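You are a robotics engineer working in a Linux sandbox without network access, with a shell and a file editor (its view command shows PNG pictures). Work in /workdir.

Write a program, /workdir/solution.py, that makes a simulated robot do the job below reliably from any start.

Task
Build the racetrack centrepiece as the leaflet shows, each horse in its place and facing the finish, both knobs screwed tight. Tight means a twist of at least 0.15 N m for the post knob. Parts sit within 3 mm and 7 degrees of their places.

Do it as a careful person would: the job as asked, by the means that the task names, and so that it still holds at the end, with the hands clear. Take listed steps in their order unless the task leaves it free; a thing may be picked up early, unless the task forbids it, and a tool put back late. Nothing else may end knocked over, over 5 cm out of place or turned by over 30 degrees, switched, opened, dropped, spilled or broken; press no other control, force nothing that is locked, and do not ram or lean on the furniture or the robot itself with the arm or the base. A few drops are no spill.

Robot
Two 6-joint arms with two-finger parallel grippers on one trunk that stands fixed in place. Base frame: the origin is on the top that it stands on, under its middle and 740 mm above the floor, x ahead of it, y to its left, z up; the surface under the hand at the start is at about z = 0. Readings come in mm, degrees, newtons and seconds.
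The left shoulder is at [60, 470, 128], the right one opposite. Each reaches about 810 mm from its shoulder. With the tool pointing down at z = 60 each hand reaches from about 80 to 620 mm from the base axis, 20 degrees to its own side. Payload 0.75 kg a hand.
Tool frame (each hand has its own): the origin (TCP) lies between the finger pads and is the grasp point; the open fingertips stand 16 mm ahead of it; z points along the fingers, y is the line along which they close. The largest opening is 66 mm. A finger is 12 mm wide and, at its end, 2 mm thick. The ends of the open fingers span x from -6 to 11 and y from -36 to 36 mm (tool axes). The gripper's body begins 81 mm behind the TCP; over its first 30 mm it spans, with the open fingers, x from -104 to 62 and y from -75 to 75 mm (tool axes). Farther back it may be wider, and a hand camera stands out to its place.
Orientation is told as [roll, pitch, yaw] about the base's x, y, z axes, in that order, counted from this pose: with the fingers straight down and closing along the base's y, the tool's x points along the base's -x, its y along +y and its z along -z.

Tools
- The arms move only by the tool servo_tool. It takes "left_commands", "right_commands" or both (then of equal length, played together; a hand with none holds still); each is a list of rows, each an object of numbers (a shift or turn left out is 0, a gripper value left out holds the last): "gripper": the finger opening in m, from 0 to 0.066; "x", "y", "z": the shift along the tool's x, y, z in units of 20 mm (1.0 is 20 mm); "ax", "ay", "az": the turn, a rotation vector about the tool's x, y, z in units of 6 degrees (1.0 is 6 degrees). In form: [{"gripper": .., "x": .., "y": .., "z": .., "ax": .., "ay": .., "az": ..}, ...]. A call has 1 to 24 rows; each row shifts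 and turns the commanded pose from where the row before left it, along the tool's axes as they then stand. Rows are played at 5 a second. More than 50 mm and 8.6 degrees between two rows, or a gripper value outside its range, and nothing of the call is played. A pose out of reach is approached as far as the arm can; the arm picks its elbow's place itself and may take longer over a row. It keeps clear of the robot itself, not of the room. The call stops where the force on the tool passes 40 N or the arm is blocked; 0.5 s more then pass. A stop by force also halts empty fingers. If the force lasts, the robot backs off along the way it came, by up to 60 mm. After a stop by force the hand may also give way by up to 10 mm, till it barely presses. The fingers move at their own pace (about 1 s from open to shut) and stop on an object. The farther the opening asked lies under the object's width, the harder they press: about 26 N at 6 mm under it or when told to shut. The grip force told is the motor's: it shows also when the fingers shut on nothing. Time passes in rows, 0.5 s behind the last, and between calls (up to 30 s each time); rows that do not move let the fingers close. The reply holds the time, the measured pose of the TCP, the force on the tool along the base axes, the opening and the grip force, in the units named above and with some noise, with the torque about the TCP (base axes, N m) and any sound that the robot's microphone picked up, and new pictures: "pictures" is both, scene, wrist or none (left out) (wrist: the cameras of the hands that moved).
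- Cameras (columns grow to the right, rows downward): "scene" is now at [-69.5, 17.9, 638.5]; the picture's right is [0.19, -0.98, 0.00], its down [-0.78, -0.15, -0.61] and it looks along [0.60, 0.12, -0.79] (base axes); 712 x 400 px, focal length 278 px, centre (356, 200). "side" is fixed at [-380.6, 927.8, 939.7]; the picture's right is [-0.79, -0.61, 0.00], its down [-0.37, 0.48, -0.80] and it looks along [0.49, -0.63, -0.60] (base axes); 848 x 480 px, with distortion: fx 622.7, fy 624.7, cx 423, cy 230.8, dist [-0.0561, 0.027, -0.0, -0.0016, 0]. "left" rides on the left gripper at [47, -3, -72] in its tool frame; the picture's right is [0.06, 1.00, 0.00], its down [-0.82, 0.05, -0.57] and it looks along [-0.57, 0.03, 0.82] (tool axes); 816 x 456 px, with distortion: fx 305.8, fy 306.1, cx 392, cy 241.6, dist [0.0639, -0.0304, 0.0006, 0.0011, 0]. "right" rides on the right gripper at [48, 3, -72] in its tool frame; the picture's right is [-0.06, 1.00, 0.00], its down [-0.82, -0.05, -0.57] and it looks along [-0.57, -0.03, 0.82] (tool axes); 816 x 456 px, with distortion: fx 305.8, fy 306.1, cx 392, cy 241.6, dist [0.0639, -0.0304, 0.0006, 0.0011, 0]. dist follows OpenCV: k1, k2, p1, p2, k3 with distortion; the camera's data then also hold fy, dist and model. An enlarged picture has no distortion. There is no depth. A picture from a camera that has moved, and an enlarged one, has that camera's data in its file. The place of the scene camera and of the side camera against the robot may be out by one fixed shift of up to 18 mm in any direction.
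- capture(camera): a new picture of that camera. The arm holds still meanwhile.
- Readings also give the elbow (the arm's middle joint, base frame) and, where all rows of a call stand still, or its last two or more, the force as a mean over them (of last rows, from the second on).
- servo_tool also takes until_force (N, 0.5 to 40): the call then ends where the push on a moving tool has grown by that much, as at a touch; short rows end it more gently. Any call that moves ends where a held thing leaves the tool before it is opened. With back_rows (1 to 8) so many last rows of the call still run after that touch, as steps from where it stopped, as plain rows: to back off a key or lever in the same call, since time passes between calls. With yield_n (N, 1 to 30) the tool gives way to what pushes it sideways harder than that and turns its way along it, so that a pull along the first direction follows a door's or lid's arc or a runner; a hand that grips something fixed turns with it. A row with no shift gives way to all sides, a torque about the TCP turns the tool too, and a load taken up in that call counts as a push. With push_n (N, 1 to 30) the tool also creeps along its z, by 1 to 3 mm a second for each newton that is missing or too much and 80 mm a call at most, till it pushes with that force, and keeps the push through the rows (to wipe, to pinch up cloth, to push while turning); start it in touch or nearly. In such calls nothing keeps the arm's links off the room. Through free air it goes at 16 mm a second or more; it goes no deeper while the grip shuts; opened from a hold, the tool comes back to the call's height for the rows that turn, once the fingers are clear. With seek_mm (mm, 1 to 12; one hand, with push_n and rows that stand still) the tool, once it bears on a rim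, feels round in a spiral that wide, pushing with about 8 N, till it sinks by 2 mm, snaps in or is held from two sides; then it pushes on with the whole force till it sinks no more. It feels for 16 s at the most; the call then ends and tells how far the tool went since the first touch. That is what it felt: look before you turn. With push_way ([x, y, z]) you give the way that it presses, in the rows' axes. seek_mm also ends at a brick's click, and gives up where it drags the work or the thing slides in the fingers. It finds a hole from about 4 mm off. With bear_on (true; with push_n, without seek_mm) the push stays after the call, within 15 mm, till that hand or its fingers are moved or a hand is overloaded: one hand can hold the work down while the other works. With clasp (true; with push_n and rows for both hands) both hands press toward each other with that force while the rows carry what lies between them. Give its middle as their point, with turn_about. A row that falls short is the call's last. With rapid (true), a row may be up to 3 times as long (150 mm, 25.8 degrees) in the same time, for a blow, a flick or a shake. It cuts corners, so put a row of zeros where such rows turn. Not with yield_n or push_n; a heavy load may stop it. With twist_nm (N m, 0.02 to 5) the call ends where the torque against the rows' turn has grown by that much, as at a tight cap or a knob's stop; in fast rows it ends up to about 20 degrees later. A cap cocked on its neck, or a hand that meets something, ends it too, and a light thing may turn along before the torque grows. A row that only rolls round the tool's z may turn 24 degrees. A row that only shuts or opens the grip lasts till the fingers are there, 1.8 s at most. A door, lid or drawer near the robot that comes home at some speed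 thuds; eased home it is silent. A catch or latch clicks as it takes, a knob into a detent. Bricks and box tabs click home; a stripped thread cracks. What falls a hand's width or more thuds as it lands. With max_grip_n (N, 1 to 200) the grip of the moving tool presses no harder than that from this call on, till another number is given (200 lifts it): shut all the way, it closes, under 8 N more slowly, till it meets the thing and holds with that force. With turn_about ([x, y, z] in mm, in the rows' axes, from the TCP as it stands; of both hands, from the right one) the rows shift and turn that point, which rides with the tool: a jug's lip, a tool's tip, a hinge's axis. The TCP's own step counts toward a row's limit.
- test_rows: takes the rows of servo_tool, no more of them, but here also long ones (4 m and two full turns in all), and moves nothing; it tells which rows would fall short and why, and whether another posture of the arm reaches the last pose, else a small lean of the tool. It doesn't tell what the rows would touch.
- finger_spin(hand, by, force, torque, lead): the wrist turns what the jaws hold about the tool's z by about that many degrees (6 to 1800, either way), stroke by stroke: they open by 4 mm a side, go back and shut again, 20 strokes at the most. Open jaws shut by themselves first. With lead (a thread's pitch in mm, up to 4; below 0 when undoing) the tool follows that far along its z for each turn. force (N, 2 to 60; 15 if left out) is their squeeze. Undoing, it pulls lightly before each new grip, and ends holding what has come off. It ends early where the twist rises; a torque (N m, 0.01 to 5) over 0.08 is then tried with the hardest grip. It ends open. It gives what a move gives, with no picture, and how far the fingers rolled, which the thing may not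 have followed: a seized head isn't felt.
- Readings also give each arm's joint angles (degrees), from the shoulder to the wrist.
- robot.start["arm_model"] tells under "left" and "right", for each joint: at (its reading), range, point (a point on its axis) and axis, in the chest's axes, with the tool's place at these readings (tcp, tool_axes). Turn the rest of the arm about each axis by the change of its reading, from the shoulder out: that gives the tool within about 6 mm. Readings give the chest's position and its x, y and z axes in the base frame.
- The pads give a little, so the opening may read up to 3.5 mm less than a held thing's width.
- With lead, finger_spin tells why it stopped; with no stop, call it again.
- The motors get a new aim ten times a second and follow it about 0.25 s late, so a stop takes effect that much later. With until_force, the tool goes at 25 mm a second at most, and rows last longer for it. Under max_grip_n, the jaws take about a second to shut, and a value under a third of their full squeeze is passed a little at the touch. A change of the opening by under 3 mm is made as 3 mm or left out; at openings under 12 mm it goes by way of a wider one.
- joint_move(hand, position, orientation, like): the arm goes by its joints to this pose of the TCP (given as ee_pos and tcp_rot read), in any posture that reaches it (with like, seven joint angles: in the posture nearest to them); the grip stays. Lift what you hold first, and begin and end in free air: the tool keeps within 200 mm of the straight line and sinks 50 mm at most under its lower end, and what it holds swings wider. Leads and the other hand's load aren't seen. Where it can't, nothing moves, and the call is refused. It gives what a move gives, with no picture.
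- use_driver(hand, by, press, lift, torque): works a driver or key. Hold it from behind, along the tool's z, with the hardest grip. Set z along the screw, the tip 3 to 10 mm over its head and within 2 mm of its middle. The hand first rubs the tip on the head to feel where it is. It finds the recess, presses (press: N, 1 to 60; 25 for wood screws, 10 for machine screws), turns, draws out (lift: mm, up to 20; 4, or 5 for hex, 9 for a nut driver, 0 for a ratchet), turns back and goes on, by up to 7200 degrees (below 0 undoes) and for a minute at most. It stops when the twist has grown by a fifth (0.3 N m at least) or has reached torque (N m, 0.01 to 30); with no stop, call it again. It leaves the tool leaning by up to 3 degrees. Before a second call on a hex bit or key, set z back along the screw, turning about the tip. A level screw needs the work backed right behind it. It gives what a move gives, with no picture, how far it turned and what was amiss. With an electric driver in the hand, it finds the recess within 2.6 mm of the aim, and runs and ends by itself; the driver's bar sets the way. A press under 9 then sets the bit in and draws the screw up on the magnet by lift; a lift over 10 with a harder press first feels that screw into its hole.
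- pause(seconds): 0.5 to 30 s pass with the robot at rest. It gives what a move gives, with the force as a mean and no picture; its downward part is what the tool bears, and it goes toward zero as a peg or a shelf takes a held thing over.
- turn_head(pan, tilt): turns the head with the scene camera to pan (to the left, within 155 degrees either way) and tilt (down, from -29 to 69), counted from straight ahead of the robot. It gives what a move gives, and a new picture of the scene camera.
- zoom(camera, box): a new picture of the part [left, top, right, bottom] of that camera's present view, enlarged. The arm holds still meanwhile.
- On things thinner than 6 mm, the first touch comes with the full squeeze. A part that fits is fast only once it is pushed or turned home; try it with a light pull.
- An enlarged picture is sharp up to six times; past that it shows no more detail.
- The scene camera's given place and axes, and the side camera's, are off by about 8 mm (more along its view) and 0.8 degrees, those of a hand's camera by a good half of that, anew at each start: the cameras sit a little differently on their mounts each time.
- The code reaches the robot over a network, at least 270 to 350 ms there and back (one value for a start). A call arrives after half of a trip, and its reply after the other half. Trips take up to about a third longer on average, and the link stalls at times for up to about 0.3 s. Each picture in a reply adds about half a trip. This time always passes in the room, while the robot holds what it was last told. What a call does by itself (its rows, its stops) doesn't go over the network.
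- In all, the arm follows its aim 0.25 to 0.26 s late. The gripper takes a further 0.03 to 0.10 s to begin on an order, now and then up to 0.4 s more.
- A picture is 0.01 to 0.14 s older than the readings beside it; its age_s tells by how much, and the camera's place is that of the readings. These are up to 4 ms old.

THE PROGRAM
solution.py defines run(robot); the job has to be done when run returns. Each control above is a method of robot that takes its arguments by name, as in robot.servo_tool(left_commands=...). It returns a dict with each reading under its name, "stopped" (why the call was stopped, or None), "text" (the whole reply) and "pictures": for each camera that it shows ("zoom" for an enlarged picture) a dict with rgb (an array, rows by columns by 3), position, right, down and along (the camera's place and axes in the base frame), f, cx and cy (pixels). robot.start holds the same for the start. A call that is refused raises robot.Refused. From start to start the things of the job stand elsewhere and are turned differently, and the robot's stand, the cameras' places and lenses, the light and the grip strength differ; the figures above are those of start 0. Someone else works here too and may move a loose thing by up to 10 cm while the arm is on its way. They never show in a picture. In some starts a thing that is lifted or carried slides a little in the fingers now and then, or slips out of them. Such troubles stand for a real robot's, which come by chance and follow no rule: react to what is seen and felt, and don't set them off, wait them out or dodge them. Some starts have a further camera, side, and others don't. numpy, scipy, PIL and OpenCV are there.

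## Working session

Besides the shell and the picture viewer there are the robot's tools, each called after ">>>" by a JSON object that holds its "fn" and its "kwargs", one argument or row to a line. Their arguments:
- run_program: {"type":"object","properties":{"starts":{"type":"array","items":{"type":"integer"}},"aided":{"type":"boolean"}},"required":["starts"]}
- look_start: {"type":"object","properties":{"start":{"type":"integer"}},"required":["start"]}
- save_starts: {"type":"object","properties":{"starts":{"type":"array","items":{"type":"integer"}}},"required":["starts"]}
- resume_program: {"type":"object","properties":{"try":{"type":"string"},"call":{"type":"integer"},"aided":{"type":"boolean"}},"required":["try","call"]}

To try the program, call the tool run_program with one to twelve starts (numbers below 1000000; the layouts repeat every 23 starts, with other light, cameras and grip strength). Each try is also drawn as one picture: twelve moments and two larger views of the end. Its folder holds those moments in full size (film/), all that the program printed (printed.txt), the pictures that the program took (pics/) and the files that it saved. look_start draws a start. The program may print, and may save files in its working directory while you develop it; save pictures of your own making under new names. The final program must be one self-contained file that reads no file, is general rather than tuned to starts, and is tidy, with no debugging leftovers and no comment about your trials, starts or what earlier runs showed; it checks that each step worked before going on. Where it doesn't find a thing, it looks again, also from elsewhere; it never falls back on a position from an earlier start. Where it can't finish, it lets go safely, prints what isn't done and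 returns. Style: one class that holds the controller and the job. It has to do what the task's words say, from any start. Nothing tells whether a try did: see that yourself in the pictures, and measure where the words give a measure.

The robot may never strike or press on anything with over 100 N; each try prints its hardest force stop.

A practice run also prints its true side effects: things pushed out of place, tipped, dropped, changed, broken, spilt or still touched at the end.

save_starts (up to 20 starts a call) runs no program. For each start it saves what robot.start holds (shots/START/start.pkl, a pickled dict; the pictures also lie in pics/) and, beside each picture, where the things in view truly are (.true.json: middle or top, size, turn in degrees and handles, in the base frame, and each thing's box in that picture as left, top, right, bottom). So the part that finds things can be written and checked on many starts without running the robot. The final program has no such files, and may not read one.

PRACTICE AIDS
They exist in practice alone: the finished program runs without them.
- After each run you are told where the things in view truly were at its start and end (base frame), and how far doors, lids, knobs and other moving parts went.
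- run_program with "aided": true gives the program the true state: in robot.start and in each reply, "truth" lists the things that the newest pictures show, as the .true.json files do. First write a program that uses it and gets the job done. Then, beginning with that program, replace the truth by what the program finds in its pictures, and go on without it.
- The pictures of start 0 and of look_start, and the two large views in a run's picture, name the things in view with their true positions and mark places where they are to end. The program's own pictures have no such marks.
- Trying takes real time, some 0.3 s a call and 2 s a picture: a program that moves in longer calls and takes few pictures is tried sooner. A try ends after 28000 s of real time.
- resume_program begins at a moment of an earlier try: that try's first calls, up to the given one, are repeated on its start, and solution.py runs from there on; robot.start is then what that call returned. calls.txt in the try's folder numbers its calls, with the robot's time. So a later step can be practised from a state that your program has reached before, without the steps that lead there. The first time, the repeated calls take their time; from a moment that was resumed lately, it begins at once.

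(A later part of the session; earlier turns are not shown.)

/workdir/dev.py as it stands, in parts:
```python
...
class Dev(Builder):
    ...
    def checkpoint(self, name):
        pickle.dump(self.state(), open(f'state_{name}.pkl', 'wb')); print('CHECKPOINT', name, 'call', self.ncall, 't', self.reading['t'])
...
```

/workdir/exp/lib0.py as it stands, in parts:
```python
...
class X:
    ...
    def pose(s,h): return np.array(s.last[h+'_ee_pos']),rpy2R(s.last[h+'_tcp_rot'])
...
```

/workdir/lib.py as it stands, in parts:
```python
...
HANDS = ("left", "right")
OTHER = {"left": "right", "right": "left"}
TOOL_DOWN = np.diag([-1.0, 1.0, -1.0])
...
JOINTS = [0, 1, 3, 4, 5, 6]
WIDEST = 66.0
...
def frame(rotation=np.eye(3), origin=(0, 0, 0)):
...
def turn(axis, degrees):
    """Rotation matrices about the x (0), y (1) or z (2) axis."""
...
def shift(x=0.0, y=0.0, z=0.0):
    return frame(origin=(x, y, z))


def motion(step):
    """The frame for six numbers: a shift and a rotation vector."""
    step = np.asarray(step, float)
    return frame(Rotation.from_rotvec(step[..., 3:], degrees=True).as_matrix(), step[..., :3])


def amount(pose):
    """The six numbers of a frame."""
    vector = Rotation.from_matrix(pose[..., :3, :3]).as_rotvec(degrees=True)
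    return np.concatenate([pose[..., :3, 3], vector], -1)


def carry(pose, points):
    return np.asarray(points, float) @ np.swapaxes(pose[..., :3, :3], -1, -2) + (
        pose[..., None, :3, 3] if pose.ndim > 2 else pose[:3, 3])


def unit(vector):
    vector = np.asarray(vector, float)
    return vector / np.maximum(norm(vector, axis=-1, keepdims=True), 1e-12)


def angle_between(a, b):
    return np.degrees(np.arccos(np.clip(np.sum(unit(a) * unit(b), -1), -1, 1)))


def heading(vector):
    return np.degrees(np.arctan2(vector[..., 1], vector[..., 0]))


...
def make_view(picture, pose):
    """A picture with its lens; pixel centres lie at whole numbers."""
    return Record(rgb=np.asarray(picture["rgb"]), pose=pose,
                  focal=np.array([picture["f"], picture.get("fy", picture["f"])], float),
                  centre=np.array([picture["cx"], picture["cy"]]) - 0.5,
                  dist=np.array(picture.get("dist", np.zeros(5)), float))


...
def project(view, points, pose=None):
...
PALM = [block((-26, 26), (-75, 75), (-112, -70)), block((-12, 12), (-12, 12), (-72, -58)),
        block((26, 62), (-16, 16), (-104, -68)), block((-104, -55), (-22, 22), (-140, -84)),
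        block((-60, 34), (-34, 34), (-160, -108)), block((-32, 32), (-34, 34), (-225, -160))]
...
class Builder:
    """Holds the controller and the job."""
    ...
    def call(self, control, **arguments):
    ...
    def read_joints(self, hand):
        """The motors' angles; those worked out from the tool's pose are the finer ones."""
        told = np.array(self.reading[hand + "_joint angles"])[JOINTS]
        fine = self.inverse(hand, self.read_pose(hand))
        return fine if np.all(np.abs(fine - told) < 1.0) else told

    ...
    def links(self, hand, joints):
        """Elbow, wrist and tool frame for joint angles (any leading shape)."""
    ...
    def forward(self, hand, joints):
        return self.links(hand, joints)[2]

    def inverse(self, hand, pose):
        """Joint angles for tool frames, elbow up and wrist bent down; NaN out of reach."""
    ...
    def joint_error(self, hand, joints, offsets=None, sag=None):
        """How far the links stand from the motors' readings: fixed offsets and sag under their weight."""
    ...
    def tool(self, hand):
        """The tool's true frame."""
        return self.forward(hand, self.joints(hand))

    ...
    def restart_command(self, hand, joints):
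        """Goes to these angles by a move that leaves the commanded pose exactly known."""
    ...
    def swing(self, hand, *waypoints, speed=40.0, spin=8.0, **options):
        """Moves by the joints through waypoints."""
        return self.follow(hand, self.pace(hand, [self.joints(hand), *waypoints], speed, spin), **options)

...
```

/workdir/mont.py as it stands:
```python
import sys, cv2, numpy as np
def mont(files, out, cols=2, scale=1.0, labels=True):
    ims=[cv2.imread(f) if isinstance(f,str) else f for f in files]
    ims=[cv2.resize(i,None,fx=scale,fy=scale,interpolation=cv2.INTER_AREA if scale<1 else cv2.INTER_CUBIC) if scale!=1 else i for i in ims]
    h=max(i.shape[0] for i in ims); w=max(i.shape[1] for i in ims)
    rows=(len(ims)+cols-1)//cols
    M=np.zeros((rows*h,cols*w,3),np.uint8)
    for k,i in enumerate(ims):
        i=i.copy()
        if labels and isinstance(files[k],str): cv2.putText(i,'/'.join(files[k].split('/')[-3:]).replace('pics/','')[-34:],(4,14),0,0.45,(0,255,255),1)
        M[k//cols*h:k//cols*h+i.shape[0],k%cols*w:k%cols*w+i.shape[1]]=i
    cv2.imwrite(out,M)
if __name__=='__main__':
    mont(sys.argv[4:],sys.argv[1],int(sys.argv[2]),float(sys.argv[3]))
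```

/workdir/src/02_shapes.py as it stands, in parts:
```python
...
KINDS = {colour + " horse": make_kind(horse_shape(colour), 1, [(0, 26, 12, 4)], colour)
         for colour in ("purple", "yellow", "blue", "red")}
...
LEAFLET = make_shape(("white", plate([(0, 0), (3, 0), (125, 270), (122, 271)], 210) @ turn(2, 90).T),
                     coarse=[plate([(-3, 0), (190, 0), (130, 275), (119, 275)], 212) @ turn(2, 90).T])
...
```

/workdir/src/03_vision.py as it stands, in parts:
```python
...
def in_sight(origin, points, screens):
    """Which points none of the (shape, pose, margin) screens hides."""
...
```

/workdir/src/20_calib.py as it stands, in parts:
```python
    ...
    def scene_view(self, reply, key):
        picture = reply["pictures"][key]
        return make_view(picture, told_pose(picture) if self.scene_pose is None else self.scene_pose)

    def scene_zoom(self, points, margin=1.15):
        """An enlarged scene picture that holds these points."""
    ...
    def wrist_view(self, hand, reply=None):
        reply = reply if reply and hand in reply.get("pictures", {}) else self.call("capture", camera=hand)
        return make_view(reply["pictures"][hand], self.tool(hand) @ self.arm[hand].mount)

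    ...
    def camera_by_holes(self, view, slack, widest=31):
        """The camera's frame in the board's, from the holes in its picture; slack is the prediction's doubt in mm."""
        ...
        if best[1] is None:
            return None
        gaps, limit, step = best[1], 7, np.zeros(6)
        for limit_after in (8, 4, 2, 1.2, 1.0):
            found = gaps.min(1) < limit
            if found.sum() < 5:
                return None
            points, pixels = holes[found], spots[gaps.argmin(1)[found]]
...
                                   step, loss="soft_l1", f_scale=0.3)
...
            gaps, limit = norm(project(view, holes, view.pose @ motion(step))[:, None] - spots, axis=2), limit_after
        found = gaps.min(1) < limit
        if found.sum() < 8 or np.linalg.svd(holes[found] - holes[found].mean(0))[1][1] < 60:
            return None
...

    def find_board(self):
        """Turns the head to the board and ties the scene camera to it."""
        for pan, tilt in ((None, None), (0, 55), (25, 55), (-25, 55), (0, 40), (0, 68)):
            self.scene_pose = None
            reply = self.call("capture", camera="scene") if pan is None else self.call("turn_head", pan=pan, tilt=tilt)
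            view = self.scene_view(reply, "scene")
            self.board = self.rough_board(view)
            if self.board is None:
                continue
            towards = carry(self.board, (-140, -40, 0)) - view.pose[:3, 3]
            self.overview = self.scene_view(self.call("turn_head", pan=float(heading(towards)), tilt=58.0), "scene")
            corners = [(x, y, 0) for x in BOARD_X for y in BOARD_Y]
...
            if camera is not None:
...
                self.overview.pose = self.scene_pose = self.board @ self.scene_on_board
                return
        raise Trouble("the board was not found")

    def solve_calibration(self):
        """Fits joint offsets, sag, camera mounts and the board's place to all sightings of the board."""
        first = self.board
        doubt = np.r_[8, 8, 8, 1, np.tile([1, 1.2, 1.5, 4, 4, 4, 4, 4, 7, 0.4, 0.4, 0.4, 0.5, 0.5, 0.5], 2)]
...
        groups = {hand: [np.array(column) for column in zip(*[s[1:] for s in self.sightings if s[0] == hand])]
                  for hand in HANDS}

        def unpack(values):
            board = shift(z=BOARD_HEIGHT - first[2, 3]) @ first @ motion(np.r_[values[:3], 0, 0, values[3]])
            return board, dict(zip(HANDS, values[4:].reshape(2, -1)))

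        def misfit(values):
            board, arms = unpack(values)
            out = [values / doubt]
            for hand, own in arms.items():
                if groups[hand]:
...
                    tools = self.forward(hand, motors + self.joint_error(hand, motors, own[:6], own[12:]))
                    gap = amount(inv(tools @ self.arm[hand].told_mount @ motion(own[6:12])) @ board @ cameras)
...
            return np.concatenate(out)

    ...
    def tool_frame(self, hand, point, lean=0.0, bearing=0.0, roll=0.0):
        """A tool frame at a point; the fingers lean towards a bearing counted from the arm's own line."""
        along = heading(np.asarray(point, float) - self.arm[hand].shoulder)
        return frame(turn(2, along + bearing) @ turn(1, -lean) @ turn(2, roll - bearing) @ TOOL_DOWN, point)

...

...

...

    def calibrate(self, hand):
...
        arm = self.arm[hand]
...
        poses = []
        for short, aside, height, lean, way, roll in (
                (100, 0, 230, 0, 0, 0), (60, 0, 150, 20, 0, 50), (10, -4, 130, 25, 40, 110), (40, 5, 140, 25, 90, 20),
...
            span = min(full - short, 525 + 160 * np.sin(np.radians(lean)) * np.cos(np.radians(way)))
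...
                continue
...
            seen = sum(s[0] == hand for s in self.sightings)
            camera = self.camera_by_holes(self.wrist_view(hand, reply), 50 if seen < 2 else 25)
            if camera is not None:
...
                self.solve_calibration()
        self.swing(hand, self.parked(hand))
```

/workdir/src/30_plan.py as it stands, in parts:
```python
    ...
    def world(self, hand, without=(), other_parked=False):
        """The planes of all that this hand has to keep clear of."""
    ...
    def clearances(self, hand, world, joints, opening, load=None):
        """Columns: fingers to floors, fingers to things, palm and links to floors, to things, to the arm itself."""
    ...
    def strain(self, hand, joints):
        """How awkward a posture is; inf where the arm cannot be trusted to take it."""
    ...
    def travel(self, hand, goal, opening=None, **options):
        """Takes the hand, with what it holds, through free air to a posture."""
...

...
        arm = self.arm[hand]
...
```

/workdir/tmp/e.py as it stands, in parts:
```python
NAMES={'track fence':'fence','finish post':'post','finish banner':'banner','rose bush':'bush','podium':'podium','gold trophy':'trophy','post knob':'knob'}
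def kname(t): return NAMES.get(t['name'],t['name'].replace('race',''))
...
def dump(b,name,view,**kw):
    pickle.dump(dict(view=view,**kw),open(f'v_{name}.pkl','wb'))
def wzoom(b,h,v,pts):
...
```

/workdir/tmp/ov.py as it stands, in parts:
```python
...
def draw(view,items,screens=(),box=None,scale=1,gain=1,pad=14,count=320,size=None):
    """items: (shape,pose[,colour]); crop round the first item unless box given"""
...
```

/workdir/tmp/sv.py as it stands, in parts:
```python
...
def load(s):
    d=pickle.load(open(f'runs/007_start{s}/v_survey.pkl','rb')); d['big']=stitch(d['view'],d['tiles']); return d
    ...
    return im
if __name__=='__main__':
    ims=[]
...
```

```bash
cd /workdir
python3 - <<'E'
s=open('src/20_calib.py').read()
s=s.replace('''            step = least_squares(lambda s: (project(view, points, view.pose @ motion(s)) - pixels).ravel(),
                                 step, loss="soft_l1", f_scale=0.3).x
''','''            result = least_squares(lambda s: (project(view, points, view.pose @ motion(s)) - pixels).ravel(),
                                   step, loss="soft_l1", f_scale=0.3)
            step = result.x
''')
s=s.replace('''        return inv(self.board) @ view.pose @ motion(step)
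''','''        return Record(pose=inv(self.board) @ view.pose @ motion(step), doubt=0.3 ** 2 * inv(result.jac.T @ result.jac))
''')
s=s.replace('''            self.scene_on_board = self.camera_by_holes(self.scene_zoom(carry(self.board, corners), 1.05), 40, 21)
            if self.scene_on_board is not None:
''','''            camera = self.camera_by_holes(self.scene_zoom(carry(self.board, corners), 1.05), 40, 21)
            if camera is not None:
                self.scene_on_board = camera.pose
''')
s=s.replace("motors, cameras = groups[hand]","motors, cameras, weights = groups[hand]")
s=s.replace("out.append((gap / (0.6, 0.6, 0.6, 0.12, 0.12, 0.12)).ravel())","out.append((weights @ gap[..., None]).ravel())")
s=s.replace("doubt[:4] = (40, 40, 1.0, 5)","doubt[:4] = (40, 40, 0.7, 5)")
i=s.index("    def calibrate(self")
s=s[:i]+'''    def park(self, hand):
        """Takes a hand out of the other's way and out of the scene camera's."""
        if np.abs(self.joints(hand) - self.parked(hand)).max() > 10:
            self.travel(hand, self.parked(hand))

    def wake(self, hand):
        """Draws the arm in from wherever it starts."""
        parked = self.parked(hand)
        self.swing(hand, np.r_[self.joints(hand)[0], parked[1:]], parked, grip=WIDEST)
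        self.restart_command(hand, parked)

    def calibrate(self, hand):
        """Looks at the board from a spread of postures, near and far."""
        arm = self.arm[hand]
        foot, side = arm.shoulder * (1, 1, 0), arm.side
        middle = carry(self.board, (-130, 0, 0))
        full, bearing = norm((middle - foot)[:2]), heading(middle - foot)
        poses = []
        for short, aside, height, lean, way, roll in (
                (100, 0, 230, 0, 0, 0), (60, 0, 150, 20, 0, 50), (10, -4, 130, 25, 40, 110), (40, 5, 140, 25, 90, 20),
                (170, 3, 170, 0, 0, -20), (30, -5, 130, 25, -80, -60), (0, 0, 140, 30, -20, -120), (130, 0, 190, 25, 0, 0)):
            span = min(full - short, 525 + 160 * np.sin(np.radians(lean)) * np.cos(np.radians(way)))
            point = foot + turn(2, bearing + aside) @ (span, 0, height)
            poses.append(self.tool_frame(hand, point, lean, way * side, roll * side))
        for aside, span in ((-30, 280), (35, 400), (70, 330)):
            point = foot + turn(2, bearing + aside * side) @ (span, 0, 270)
            way = heading(middle - point) - heading(point - foot)
            lean = np.degrees(np.arctan2(norm((middle - point)[:2]) + 50, 330)) - 22
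            poses.append(self.tool_frame(hand, point, lean, way, way))
        for joints in self.inverse(hand, np.array(poses)):
            if np.isnan(joints).any() or joints[4] < 22:
                continue
            reply = self.swing(hand, joints, rest=1, picture=True)
            seen = sum(s[0] == hand for s in self.sightings)
            camera = self.camera_by_holes(self.wrist_view(hand, reply), 50 if seen < 2 else 25)
            if camera is not None:
                wobble = np.diag(np.square([0.5, 0.5, 0.5, 0.1, 0.1, 0.1]))
                weights = inv(np.linalg.cholesky(camera.doubt + wobble))
                self.sightings.append((hand, self.read_joints(hand), camera.pose, weights))
                self.solve_calibration()
        self.swing(hand, self.parked(hand))

'''
open('src/20_calib.py','w').write(s)
s=open('src/30_plan.py').read()
s+='''    def viewpoints(self, hand, point, distance, slants=(0, 25, 50)):
        """Safe postures whose hand camera sees a point clear of the fingers, the handiest first, with their rays."""
        arm = self.arm[hand]
        bearing, slant, roll = (grid.ravel() for grid in np.meshgrid(np.arange(0, 360, 30), slants, np.arange(0, 360, 45)))
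        rays = turn(2, bearing) @ turn(1, -slant) @ turn(2, roll) @ TOOL_DOWN
        cameras = frame(rays @ turn(1, 18), point - distance * rays[..., 2])
        joints = self.inverse(hand, cameras @ shift(*-arm.mount[:3, 3]))
        cost = self.strain(hand, joints) + slant / 50
        order = np.argsort(cost)[:np.isfinite(cost).sum()]
        if len(order):
            room = self.clearances(hand, self.world(hand, other_parked=True), joints[order], WIDEST)
            order = order[np.all(room > (30, 25, 30, 25, 10), 1)]
        return joints[order], rays[order, :, 2]

'''
open('src/30_plan.py','w').write(s)
E
cat > exp/common.py <<'E'
NAMES={'track fence':'fence','finish post':'post','finish banner':'banner','rose bush':'bush','podium':'podium','gold trophy':'trophy','post knob':'knob'}
def kname(t): return NAMES.get(t['name'],t['name'].replace('race',''))
def tpose(t):
    k=KINDS[kname(t)]
    return frame(turn(2,t['yaw'])@turn(1,t['tilt']),t['centre'])@shift(*-k.shape.middle)
def setup(b):
    for h in HANDS: b.wake(h)
    b.find_board()
    for h in HANDS: b.calibrate(h)
    r=b.solve_calibration(); print(len(b.sightings), 'board',amount(b.board)); print(r.x[4:].reshape(2,-1)); print('rms',np.std(r.fun[len(r.x):]))
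    b.bench=b.board.copy(); b.leaflet=b.board@shift(-160,175,-18)
    b.checkpoint('cal')
def dump(b,name,view,**kw):
    pickle.dump(dict(view=view,**kw),open(f'v_{name}.pkl','wb'))
def wzoom(b,h,v,pts):
    px=project(v,pts); size=np.array(v.rgb.shape[1::-1]); half=np.clip((np.ptp(px,axis=0)/size).max(),1/6,1)*size/2
    mid=np.clip((px.min(0)+px.max(0))/2,half,size-half)
    r=b.call('zoom',camera=h,box=[int(e) for e in np.r_[mid-half,mid+half]]); p=r['pictures']['zoom']
    return make_view(p,v.pose)
def truth(b,name,near=None):
    L=[t for t in b.reading['truth'] if name in t['name']]
    return None if not L else L[0] if near is None else min(L,key=lambda t:norm(np.array(t['centre'][:2])-near[:2]))
def tstr(t): return None if t is None else (t['centre'],t['yaw'],t['tilt'])
E
cat > exp/e6.py <<'E'
def main(b):
    T0=b.robot.start['truth']
    setup(b)
    b.parts=[Record(kind=KINDS[kname(t)],name=kname(t),pose=tpose(t),t=t) for t in T0]
    done=set()
    for p in b.parts:
        if p.name in done or 'horse' in p.name and p.name!='blue horse': continue
        done.add(p.name)
        c=np.array(p.t['centre']); h='left' if c[1]>0 else 'right'
        b.park(OTHER[h]); dist=max(190,p.kind.shape.radius*3.2)
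        for k,sl in enumerate(((80,74,68,62,55),(78,70,62,55),(35,),(0,))):
            for s in sl:
                Q,R=b.viewpoints(h,c,dist,(s,))
                if k==1 and len(Q): m=angle_between(R*(1,1,0),first*(1,1,0))>50; Q,R=Q[m],R[m]
                scr=[(q.kind.shape,q.pose,10) for q in b.parts if q is not p]
                ok=[i for i in range(len(Q)) if in_sight(c-R[i]*dist,c[None],scr)[0]]
                if ok: break
            else: print('no view',p.name,k); continue
            if k==0: first=R[ok[0]]
            t=time.process_time()
            try: r=b.travel(h,Q[ok[0]],rest=1,picture=True)
            except Trouble as e: print(e); continue
            v=b.wrist_view(h,r); rad=p.kind.shape.radius+12
            z=wzoom(b,h,v,c+rad*np.array([v.pose[:3,1],-v.pose[:3,1]]))
            dump(b,f'{p.name}_{k}',z,full=v,t=p.t,tool=b.tool(h)); print(p.name,k,s,Q[ok[0]],'cpu %.1f'%(time.process_time()-t),b.reading['t'])
    for h in HANDS: b.park(h)
    for p in b.parts: dump(b,f's_{p.name}',b.scene_zoom(carry(p.pose,p.kind.shape.corners),1.3),t=p.t)
    dump(b,'leaflet',b.scene_zoom(carry(b.leaflet,LEAFLET.corners),1.3),board=b.board)
    print(len(b.sightings),amount(b.board).round(1),file=OUT)
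E
cat exp/common.py exp/e6.py > tmp/e.py; ./mk.sh tmp/e.py
```

```text
(no output)
```

>>> {"fn": "run_program", "kwargs": {
  "starts": [23,32],
  "aided": true
}}

```text
start 23: the program ran to its end; ended at 283 s after 120 calls; force stops 1, the hardest at 40 N; side effects: none; picture: runs/008_start23/film.png
truly, at the start (base frame, mm): track fence middle [202.0, 368.0, 30.0], turned -93.0 degrees; track fence middle [252.0, 365.0, 30.0], turned -93.0 degrees; track fence middle [302.0, 362.0, 30.0], turned -93.0 degrees; track fence middle [352.0, 359.0, 30.0], turned -93.0 degrees; red racehorse middle [397.0, -226.0, 38.0], turned -96.0 degrees; blue racehorse middle [298.0, -215.0, 38.0], turned -96.0 degrees; yellow racehorse middle [447.0, -232.0, 38.0], turned -96.0 degrees; purple racehorse middle [348.0, -221.0, 38.0], turned -96.0 degrees; finish post middle [233.0, 467.0, 73.0], turned -93.0 degrees; finish post middle [313.0, 462.0, 73.0], turned -93.0 degrees; finish banner middle [566.0, -274.0, 13.0], turned 85.0 degrees; rose bush middle [253.0, -305.0, 26.0], turned -115.0 degrees; rose bush middle [200.0, -360.0, 26.0], turned -3.0 degrees; podium middle [151.0, -272.0, 16.0], turned -160.0 degrees; gold trophy middle [654.0, 333.0, 21.0], turned 103.0 degrees; post knob middle [506.0, 542.0, 12.0], turned 87.0 degrees
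truly, at the end (base frame, mm): track fence middle [202.0, 368.0, 30.0], turned -93.0 degrees; track fence middle [252.0, 365.0, 30.0], turned -93.0 degrees; track fence middle [302.0, 362.0, 30.0], turned -93.0 degrees; track fence middle [352.0, 359.0, 30.0], turned -93.0 degrees; red racehorse middle [397.0, -226.0, 38.0], turned -96.0 degrees; blue racehorse middle [298.0, -215.0, 38.0], turned -96.0 degrees; yellow racehorse middle [447.0, -232.0, 38.0], turned -96.0 degrees; purple racehorse middle [348.0, -221.0, 38.0], turned -96.0 degrees; finish post middle [233.0, 467.0, 73.0], turned -93.0 degrees; finish post middle [313.0, 462.0, 73.0], turned -93.0 degrees; finish banner middle [566.0, -274.0, 13.0], turned 85.0 degrees; rose bush middle [253.0, -305.0, 26.0], turned -115.0 degrees; rose bush middle [200.0, -360.0, 26.0], turned -3.0 degrees; podium middle [151.0, -272.0, 16.0], turned -160.0 degrees; gold trophy middle [654.0, 333.0, 21.0], turned 103.0 degrees; post knob middle [506.0, 542.0, 12.0], turned 87.0 degrees
15 [347.1 -68.6  18.5  -0.   -0.  -94. ]

start 32: the program ran to its end; ended at 290 s after 123 calls; force stops 0; side effects: none; picture: runs/008_start32/film.png
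truly, at the start (base frame, mm): track fence middle [208.0, 382.0, 30.0], turned -114.0 degrees; track fence middle [254.0, 361.0, 30.0], turned -114.0 degrees; track fence middle [299.0, 340.0, 30.0], turned -114.0 degrees; track fence middle [345.0, 320.0, 30.0], turned -114.0 degrees; red racehorse middle [347.0, -258.0, 38.0], turned -90.0 degrees; blue racehorse middle [247.0, -258.0, 38.0], turned -90.0 degrees; yellow racehorse middle [397.0, -257.0, 38.0], turned -90.0 degrees; purple racehorse middle [297.0, -258.0, 38.0], turned -90.0 degrees; finish post middle [272.0, 462.0, 73.0], turned -114.0 degrees; finish post middle [345.0, 429.0, 73.0], turned -114.0 degrees; finish banner middle [558.0, -333.0, 13.0], turned -18.0 degrees; rose bush middle [285.0, -462.0, 26.0], turned -163.0 degrees; rose bush middle [533.0, -442.0, 26.0], turned -128.0 degrees; podium middle [132.0, -352.0, 16.0], turned -33.0 degrees; gold trophy middle [516.0, 458.0, 21.0], turned 19.0 degrees; post knob middle [454.0, 280.0, 12.0], turned 117.0 degrees
truly, at the end (base frame, mm): track fence middle [208.0, 382.0, 30.0], turned -114.0 degrees; track fence middle [254.0, 361.0, 30.0], turned -114.0 degrees; track fence middle [299.0, 340.0, 30.0], turned -114.0 degrees; track fence middle [345.0, 320.0, 30.0], turned -114.0 degrees; red racehorse middle [347.0, -258.0, 38.0], turned -90.0 degrees; blue racehorse middle [247.0, -258.0, 38.0], turned -90.0 degrees; yellow racehorse middle [397.0, -257.0, 38.0], turned -90.0 degrees; purple racehorse middle [297.0, -258.0, 38.0], turned -90.0 degrees; finish post middle [272.0, 462.0, 73.0], turned -114.0 degrees; finish post middle [345.0, 429.0, 73.0], turned -114.0 degrees; finish banner middle [558.0, -333.0, 13.0],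 turned -18.0 degrees; rose bush middle [285.0, -462.0, 26.0], turned -163.0 degrees; rose bush middle [533.0, -442.0, 26.0], turned -128.0 degrees; podium middle [132.0, -352.0, 16.0], turned -33.0 degrees; gold trophy middle [516.0, 458.0, 21.0], turned 19.0 degrees; post knob middle [454.0, 280.0, 12.0], turned 117.0 degrees
15 [ 315.  -123.1   19.    -0.    -0.   -91.9]
```

```bash
cd /workdir && cut -c1-170 runs/008_start23/log.txt; grep -c . runs/008_start32/log.txt; head -4 runs/008_start32/log.txt; grep -E "NOTE|STOP|no " runs/008_start32/log.txt | cut -c1-170; cat tmp/l1.py
```

```text
15 board [347.11 -68.59  18.52  -0.    -0.   -94.04]
[[ 2.54  0.62 -0.6  -4.27 -3.08  0.94 -4.74 -0.84  4.72  0.6   0.23  0.19 -0.05  0.17  0.03]
 [-1.18  0.67 -0.72  0.21  2.39 -1.93  0.01  1.49 -3.5   0.33  0.14  0.08 -0.25  0.04  0.11]]
rms 0.47244083222390093
CHECKPOINT cal call 31 t 97.6
fence 0 80 [ 91.75  19.08 119.59 -25.05  99.28 161.53] cpu 0.1 105.5
NOTE 35 left hand out of reach, approached as far as the arm can: row 16 (row 16: the arm would meet the robot's body; short by 3.0 mm and 5.0 degrees)
fence 1 62 [125.06  -0.75 145.83 -30.71  93.14  61.6 ] cpu 0.1 110.2
fence 2 35 [ 39.1  -61.53 149.5   -2.74  75.25   9.41] cpu 0.1 114.9
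fence 3 0 [ 37.14 -16.29 123.83  -2.42  90.3   -7.49] cpu 0.1 118.2
blue horse 0 80 [ 78.67  40.42  78.84 -38.48 110.43 142.06] cpu 0.1 125.8
blue horse 1 78 [ 96.7   15.62 128.33 -59.58  81.71  96.79] cpu 0.2 133.6
blue horse 2 35 [ 41.34 -16.35 127.08   6.7   53.3  -21.91] cpu 0.1 138.5
blue horse 3 0 [46.28 16.08 87.06  0.4  94.85  1.25] cpu 0.1 141.6
post 0 80 [ -76.21   10.62  129.16   28.46  103.07 -111.72] cpu 0.1 149.1
NOTE 55 left hand out of reach, approached as far as the arm can: row 8 (row 8: the arm would meet the robot's body; short by 12.0 mm and 6.0 degrees)
post 1 78 [104.23   9.04 144.06 -27.53 102.56  73.92] cpu 0.1 157.9
post 2 35 [ -4.29 -62.06 139.26   1.26  85.85  -4.2 ] cpu 0.1 163.4
post 3 0 [ -0.92 -18.94 115.22  -0.29 101.71  -0.94] cpu 0.1 166.9
banner 0 68 [ 60.51  46.85  56.29 -53.42  94.88 161.67] cpu 0.1 174.8
banner 1 62 [  7.71 -17.54 137.64  41.28  23.53 -55.26] cpu 0.1 182.2
banner 2 35 [ 16.85   3.45  90.96   4.08  69.06 -14.05] cpu 0.1 185.1
banner 3 0 [  27.32   25.88   53.37  -12.02   87.3  -138.53] cpu 0.1 190.8
bush 0 80 [   3.93   30.99   99.63   30.6   104.5  -154.05] cpu 0.1 197.8
bush 1 70 [ 79.92  18.38 110.68 -30.6   94.6  149.9 ] cpu 0.1 209.0
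bush 2 35 [ 46.38 -36.37 143.91  -5.69  56.24  18.87] cpu 0.1 214.1
bush 3 0 [ 41.23  -0.29 111.54  -1.17  86.71  -3.52] cpu 0.1 217.2
podium 0 80 [113.97  23.27 117.04 -31.45  95.43 157.83] cpu 0.1 225.2
podium 1 62 [ 70.9   28.82  92.22  -2.11 109.17 123.36] cpu 0.1 231.0
podium 2 35 [ 68.65 -45.35 150.17  -2.96  58.4    9.83] cpu 0.1 236.4
podium 3 0 [ 63.39  -6.04 120.25   1.05  83.76   3.11] cpu 0.1 239.5
STOP 91 servo_tool stopped in row 14 (left hand): the force on the tool passed its limit at 40 N (the readings are from after the stop); the commanded pose is now the mea
the left arm was stopped on its way
no view trophy 1
trophy 2 35 [ 1.85 34.17 64.03 22.94 69.71  7.19] cpu 0.1 250.3
no view trophy 3
knob 0 80 [ 25.74  40.52  84.06 -52.78  92.83 132.05] cpu 0.1 256.0
knob 1 78 [ -45.37   33.     96.35   57.49   81.98 -131.15] cpu 0.2 264.3
knob 2 35 [-13.06   2.76 110.15   4.9   50.61 -15.62] cpu 0.1 268.9
knob 3 0 [ -3.96  35.96  58.11 -10.12 100.84 -34.56] cpu 0.1 272.2
real 305 cpu 9
38
15 board [ 314.99 -123.09   19.03   -0.     -0.    -91.93]
[[ 0.06 -0.35  0.51  0.11  1.49 -0.69  0.22 -1.15 -8.65  0.03 -0.35 -0.23  0.13 -0.    0.08]
 [-0.32 -0.71  0.82  1.84  0.79  0.99 -1.54  1.46  6.77 -0.34  0.06  0.07  0.4  -0.12 -0.16]]
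rms 0.5226332503506657
no view fence 1
import sys,pickle,numpy as np
np.set_printoptions(precision=1,suppress=True,linewidth=200)
log=pickle.load(open(sys.argv[1]+'/log.pkl','rb'))
h=sys.argv[2]
for i in range(int(sys.argv[3]),int(sys.argv[4])+1):
    c,kw,d=log[i-1]
    if h+'_commands' not in kw and kw.get('hand')!=h: continue
    print(i,c,len(kw.get(h+'_commands',[])),'t',d['t'],'aim',d['aim'][h],'q',np.array(d[h+'_joint angles'])[[0,1,3,4,5,6]],'p',d[h+'_ee_pos'],'F',d[h+'_force'],(d['stopped'] or '')[:30], [l for l in d['text'].split('\n') if ':' not in l or 'ound' in l])
```

```bash
cd /workdir && python3 tmp/l1.py runs/008_start23 left 88 92 | cut -c1-330; python3 tmp/l1.py runs/008_start23 left 34 36 | cut -c1-200;  ls runs/008_start23/pics | grep png | sed -n 5,32p | tr '\n' ' '; python3 - <<'E'
import sys,pickle; sys.path.insert(0,'.')
from lib import *
np.set_printoptions(precision=1,suppress=True,linewidth=200)
st=pickle.load(open('runs/008_start23/state_cal.pkl','rb')); b=Builder.__new__(Builder); b.__dict__.update(st)
print([ (s[0][0],s[1][0].round()) for s in b.sightings])
log=pickle.load(open('runs/008_start23/log.pkl','rb')); d=log[90][2]; print(d['text'][:900])
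q=np.array(d['left_joint angles'])[JOINTS]; q=q+b.joint_error('left',q); e,w,T=b.links('left',q); Bi=inv(b.board)
print('elbow',carry(Bi,e),'wrist',carry(Bi,w),'tcp',carry(Bi,T[:3,3]),'housing',carry(Bi@T,PALM[3]).max(0),'rail',carry(Bi@T,PALM[0]).max(0))
E
```

```text
91 servo_tool 18 t 247.0 aim [-34.2  28.5 107.6  65.5  73.1 -85.5] q [-34.3  28.5 107.5  65.4  73.1 -85.5] p [477.7, 544.0, 50.6] F [2.4, 1.7, 3.3] stopped in row 14 (left hand): []
92 servo_tool 11 t 250.3 aim [-0.5 34.  63.7 27.  72.3  6.7] q [-0.1 34.  63.8 25.9 73.7  7.2] p [606.7, 387.7, 124.4] F [-8.0, 0.4, -0.8]  []
35 servo_tool 19 t 110.2 aim [122.7  -3.  146.9 -26.7  95.7  60.3] q [119.8   0.  144.6 -26.2  96.2  67.9] p [98.6, 360.8, 98.0] F [-2.6, -4.5, -2.7]  []
006_scene.png 007_scene.png 008_zoom.png 009_left.png 010_left.png 012_left.png 013_left.png 015_left.png 016_left.png 018_left.png 019_left.png 021_left.png 022_left.png 024_left.png 027_right.png 028_right.png 030_right.png 031_right.png 033_right.png 034_right.png 036_right.png 037_right.png 039_right.png 040_right.png 042_right.png 047_left.png 048_zoom.png 049_left.png [('l', np.float64(54.0)), ('l', np.float64(54.0)), ('l', np.float64(39.0)), ('l', np.float64(51.0)), ('l', np.float64(69.0)), ('l', np.float64(59.0)), ('l', np.float64(54.0)), ('r', np.float64(60.0)), ('r', np.float64(61.0)), ('r', np.float64(51.0)), ('r', np.float64(57.0)), ('r', np.float64(64.0)), ('r', np.float64(65.0)), ('r', np.float64(65.0)), ('r', np.float64(61.0))]
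t: 247.0
left_ee_pos: [477.7, 544.0, 50.6]
left_tcp_rot: [-53.4, -35.6, 5.4]
left_force: [2.4, 1.7, 3.3]
left_torque: [0.32, -0.23, 0.11]
left_gripper_width: 65.8
left_finger_force: 0.0
left_joint angles: [-34.3, 28.5, 0.0, 107.5, 65.4, 73.1, -85.5]
left_elbow: [221.9, 580.0, 363.0]
right_ee_pos: [335.1, -464.9, 302.5]
right_tcp_rot: [-0.2, -12.5, -0.4]
right_force: [0.3, 0.5, 1.0]
right_torque: [-0.07, 0.14, -0.02]
right_gripper_width: 66.1
right_finger_force: 0.0
right_joint angles: [1.5, -22.5, 0.0, 99.1, -0.6, 90.9, 1.8]
right_elbow: [0.1, -472.0, 428.0]
left joints allow a turn about the tool's z of: [90.0, -260.0]
chest position: [-0.0, -0.0, 128.2]
chest axes: [[1.0, -0.0001, 0.0001], [0.0001, 1.0, 0.0001], [-0.0001, -0.0001, 1.0]]
head pan, tilt: [9.0, 57.9]
stops so far: 1, the hardest at 40 N
stopped in row 14 (left hand): the force on the tool passed its limit at 40 N (the rea
elbow [-632.9 -163.7  342.8] wrist [-754.8    5.4  127.1] tcp [-611.1   87.1   15. ] housing [-658.7  147.5  164.6] rail [-608.4  108.1  138.5]
```

```bash
cd /workdir && python3 - <<'E'
import sys,pickle; sys.path.insert(0,'.')
from lib import *
exec(open('exp/common.py').read())
np.set_printoptions(precision=1,suppress=True,linewidth=200)
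st=pickle.load(open('runs/008_start23/state_cal.pkl','rb')); b=Builder.__new__(Builder); b.__dict__.update(st)
log=pickle.load(open('runs/008_start23/log.pkl','rb')); b.reading=log[90][2]
sys.path.insert(0,'tmp'); import sv
b.parts=[Record(kind=KINDS[kname(t)],name=kname(t),pose=tpose(t),t=t) for t in sv.truth(23)]
h='left'
k=max(i for i in range(90) if 'left_commands' in log[i][1]); P=b.forward(h,log[k][2]['aim'][h])
k2=[i for i in range(k+1,91) if 'left_commands' in log[i][1]][0]
print(k,k2, log[k][2]['left_ee_pos'])
P=b.forward(h,np.array(log[k][2]['left_joint angles'])[JOINTS])
W=b.world(h)
for i,r in enumerate(log[90][1]['left_commands']):
    P=P@motion(np.array([r.get(a,0) for a in ('x','y','z','ax','ay','az')])*(20,20,20,6,6,6)); q=b.inverse(h,P); q=q+b.joint_error(h,q)
    if i>9: print(i+1,q,b.forward(h,q)[:3,3],b.clearances(h,W,q[None],66)[0])
print(log[90][2]['text'][-420:])
E
python3 mont.py tmp/a.png 3 0.6 runs/008_start23/pics/0{21,22,24}_left.png runs/008_start23/pics/0{39,40,42}_right.png
```

```text
80 90 [310.4, 531.9, 233.4]
11 [-32.62  26.62 108.69  55.37  71.32 -74.8 ] [453.2  536.84  35.42] [-0.92 19.34 16.19 44.72 60.11]
12 [-31.52  31.28 107.23  61.56  69.4  -85.2 ] [474.37 531.33  17.36] [-17.59  -1.5   -5.09  26.1   60.11]
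13 [-30.31  36.23 105.62  68.18  67.52 -96.14] [495.18 525.92  -3.28] [-37.81   7.53 -27.02  13.84  60.06]
14 [ -28.95   41.5   103.82   75.28   65.7  -107.66] [515.21 520.59 -27.15] [-50.     2.19 -49.89   4.56  59.55]
15 [ -27.4    47.18  101.8    82.94   63.89 -119.84] [533.94 515.22 -55.27] [-49.99   0.79 -49.93  -2.82  58.68]
16 [ -26.57   50.11  100.72   86.9    63.   -126.03] [542.34 512.53 -70.84] [-49.95   4.54 -49.52  -4.02  58.26]
17 [ -26.35   50.84  100.45   87.89   62.78 -127.57] [544.29 511.86 -74.85] [-50.     6.55 -49.73  -5.57  58.16]
18 [ -26.35   50.84  100.45   87.89   62.78 -127.57] [544.29 511.86 -74.85] [-50.     6.55 -49.73  -5.57  58.16]
.0, 428.0]
left joints allow a turn about the tool's z of: [90.0, -260.0]
chest position: [-0.0, -0.0, 128.2]
chest axes: [[1.0, -0.0001, 0.0001], [0.0001, 1.0, 0.0001], [-0.0001, -0.0001, 1.0]]
head pan, tilt: [9.0, 57.9]
stops so far: 1, the hardest at 40 N
stopped in row 14 (left hand): the force on the tool passed its limit at 40 N (the readings are from after the stop); the commanded pose is now the measured one
```

View /workdir/tmp/a.png

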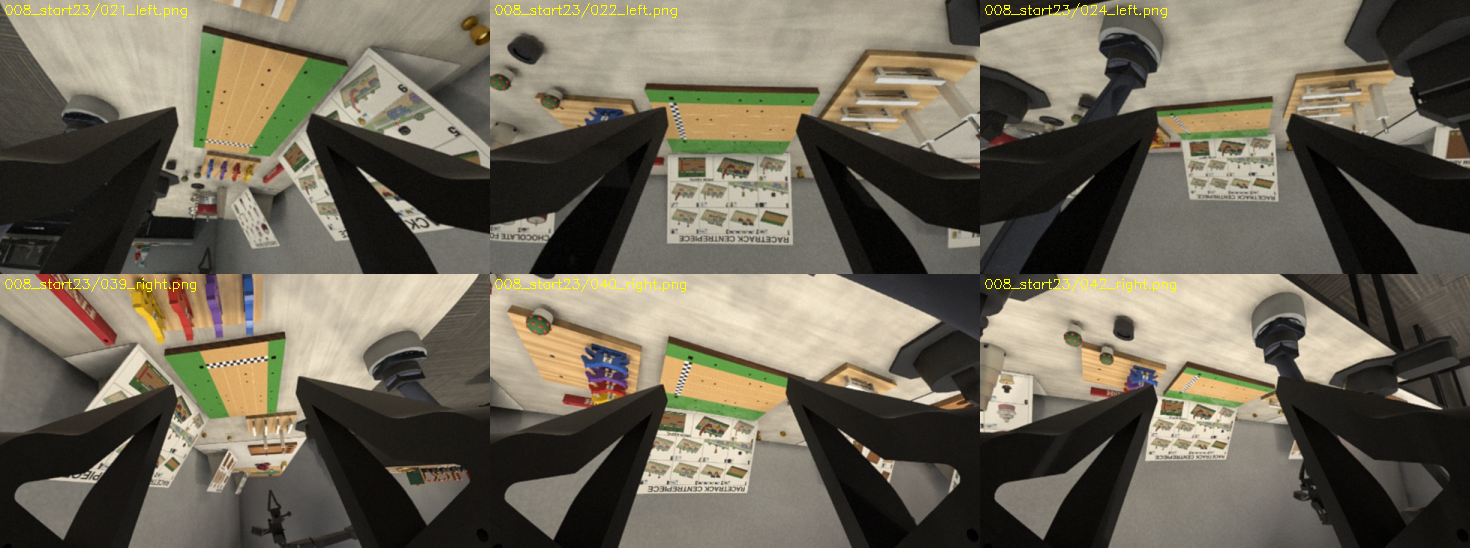

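```bash
cd /workdir
cat > tmp/t4.py <<'E'
from ov import *
import os
def rect(v,C,half,s=8):
    # plane through C facing the camera horizontally; true heights for points near the axis
    d=unit((C-v.pose[:3,3])*(1,1,0)); r=np.cross(d,(0,0,1))
    U,V=np.meshgrid(np.arange(-half[0],half[0],1/s),np.arange(half[2],half[1],-1/s))
    P=C*(1,1,0)+U[...,None]*r+V[...,None]*np.array([0,0,1.])
    im=cv2.remap(v.rgb[:,:,::-1],project(v,P).astype(np.float32),None,cv2.INTER_CUBIC); im=(255*(im/255)**0.75).astype(np.uint8).copy()
    for x in range(-100,100,5):
        X=int((x+half[0])*s)
        if 0<=X<im.shape[1]: im[:,X]=im[:,X]*0.75+np.array([60,60,0]); x%10==0 and cv2.putText(im,str(x),(X+1,10),0,.35,(0,0,255),1)
    for z in range(-10,200,5):
        Z=int((half[2]-z)*s)
        if 0<=Z<im.shape[0]: im[Z]=im[Z]*0.75+np.array([60,60,0]); z%10==0 and cv2.putText(im,str(z),(1,Z-1),0,.35,(0,0,255),1)
    return im
def tri(ds):
    return None
if __name__=='__main__':
    ims=[]
    for s,n,k in ((32,'bush',0),(23,'bush',0),(32,'podium',0),(32,'trophy',0),(23,'knob',0),(23,'knob',1),(32,'knob',3),(23,'knob',3)):
        d=pickle.load(open(f'runs/008_start{s}/v_{n}_{k}.pkl','rb')); v=d['view']
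        print(s,n,k,d['t']['centre'],d['t']['yaw'],v.pose[:3,3],v.focal)
        h,w=v.rgb.shape[:2]; ims.append((255*(v.rgb[:,w//2-230:w//2+230,::-1]/255)**.75).astype(np.uint8))
    mont(ims,'tmp/a.png',4)
E
python3 tmp/t4.py
```

```text
32 bush 0 [285.0, -462.0, 26.0] -163.0 [ 460.42 -461.89   91.21] [917.8 917.8]
23 bush 0 [253.0, -305.0, 26.0] -115.0 [ 414.02 -399.36   54.61] [934.8 934.8]
32 podium 0 [132.0, -352.0, 16.0] -33.0 [ -28.32 -259.89   47.94] [933.5 933.5]
32 trophy 0 [516.0, 458.0, 21.0] 19.0 [517.1  643.3   49.44] [1018.2 1018.2]
23 knob 0 [506.0, 542.0, 12.0] 87.0 [501.92 354.17  44.15] [1152.6 1152.6]
23 knob 1 [506.0, 542.0, 12.0] 87.0 [411.82 703.68  55.95] [1170.1 1170.1]
32 knob 3 [454.0, 280.0, 12.0] 117.0 [455.25 277.88 198.01] [1133.5 1133.5]
23 knob 3 [506.0, 542.0, 12.0] 87.0 [505.82 541.16 205.57] [1186. 1186.]
```

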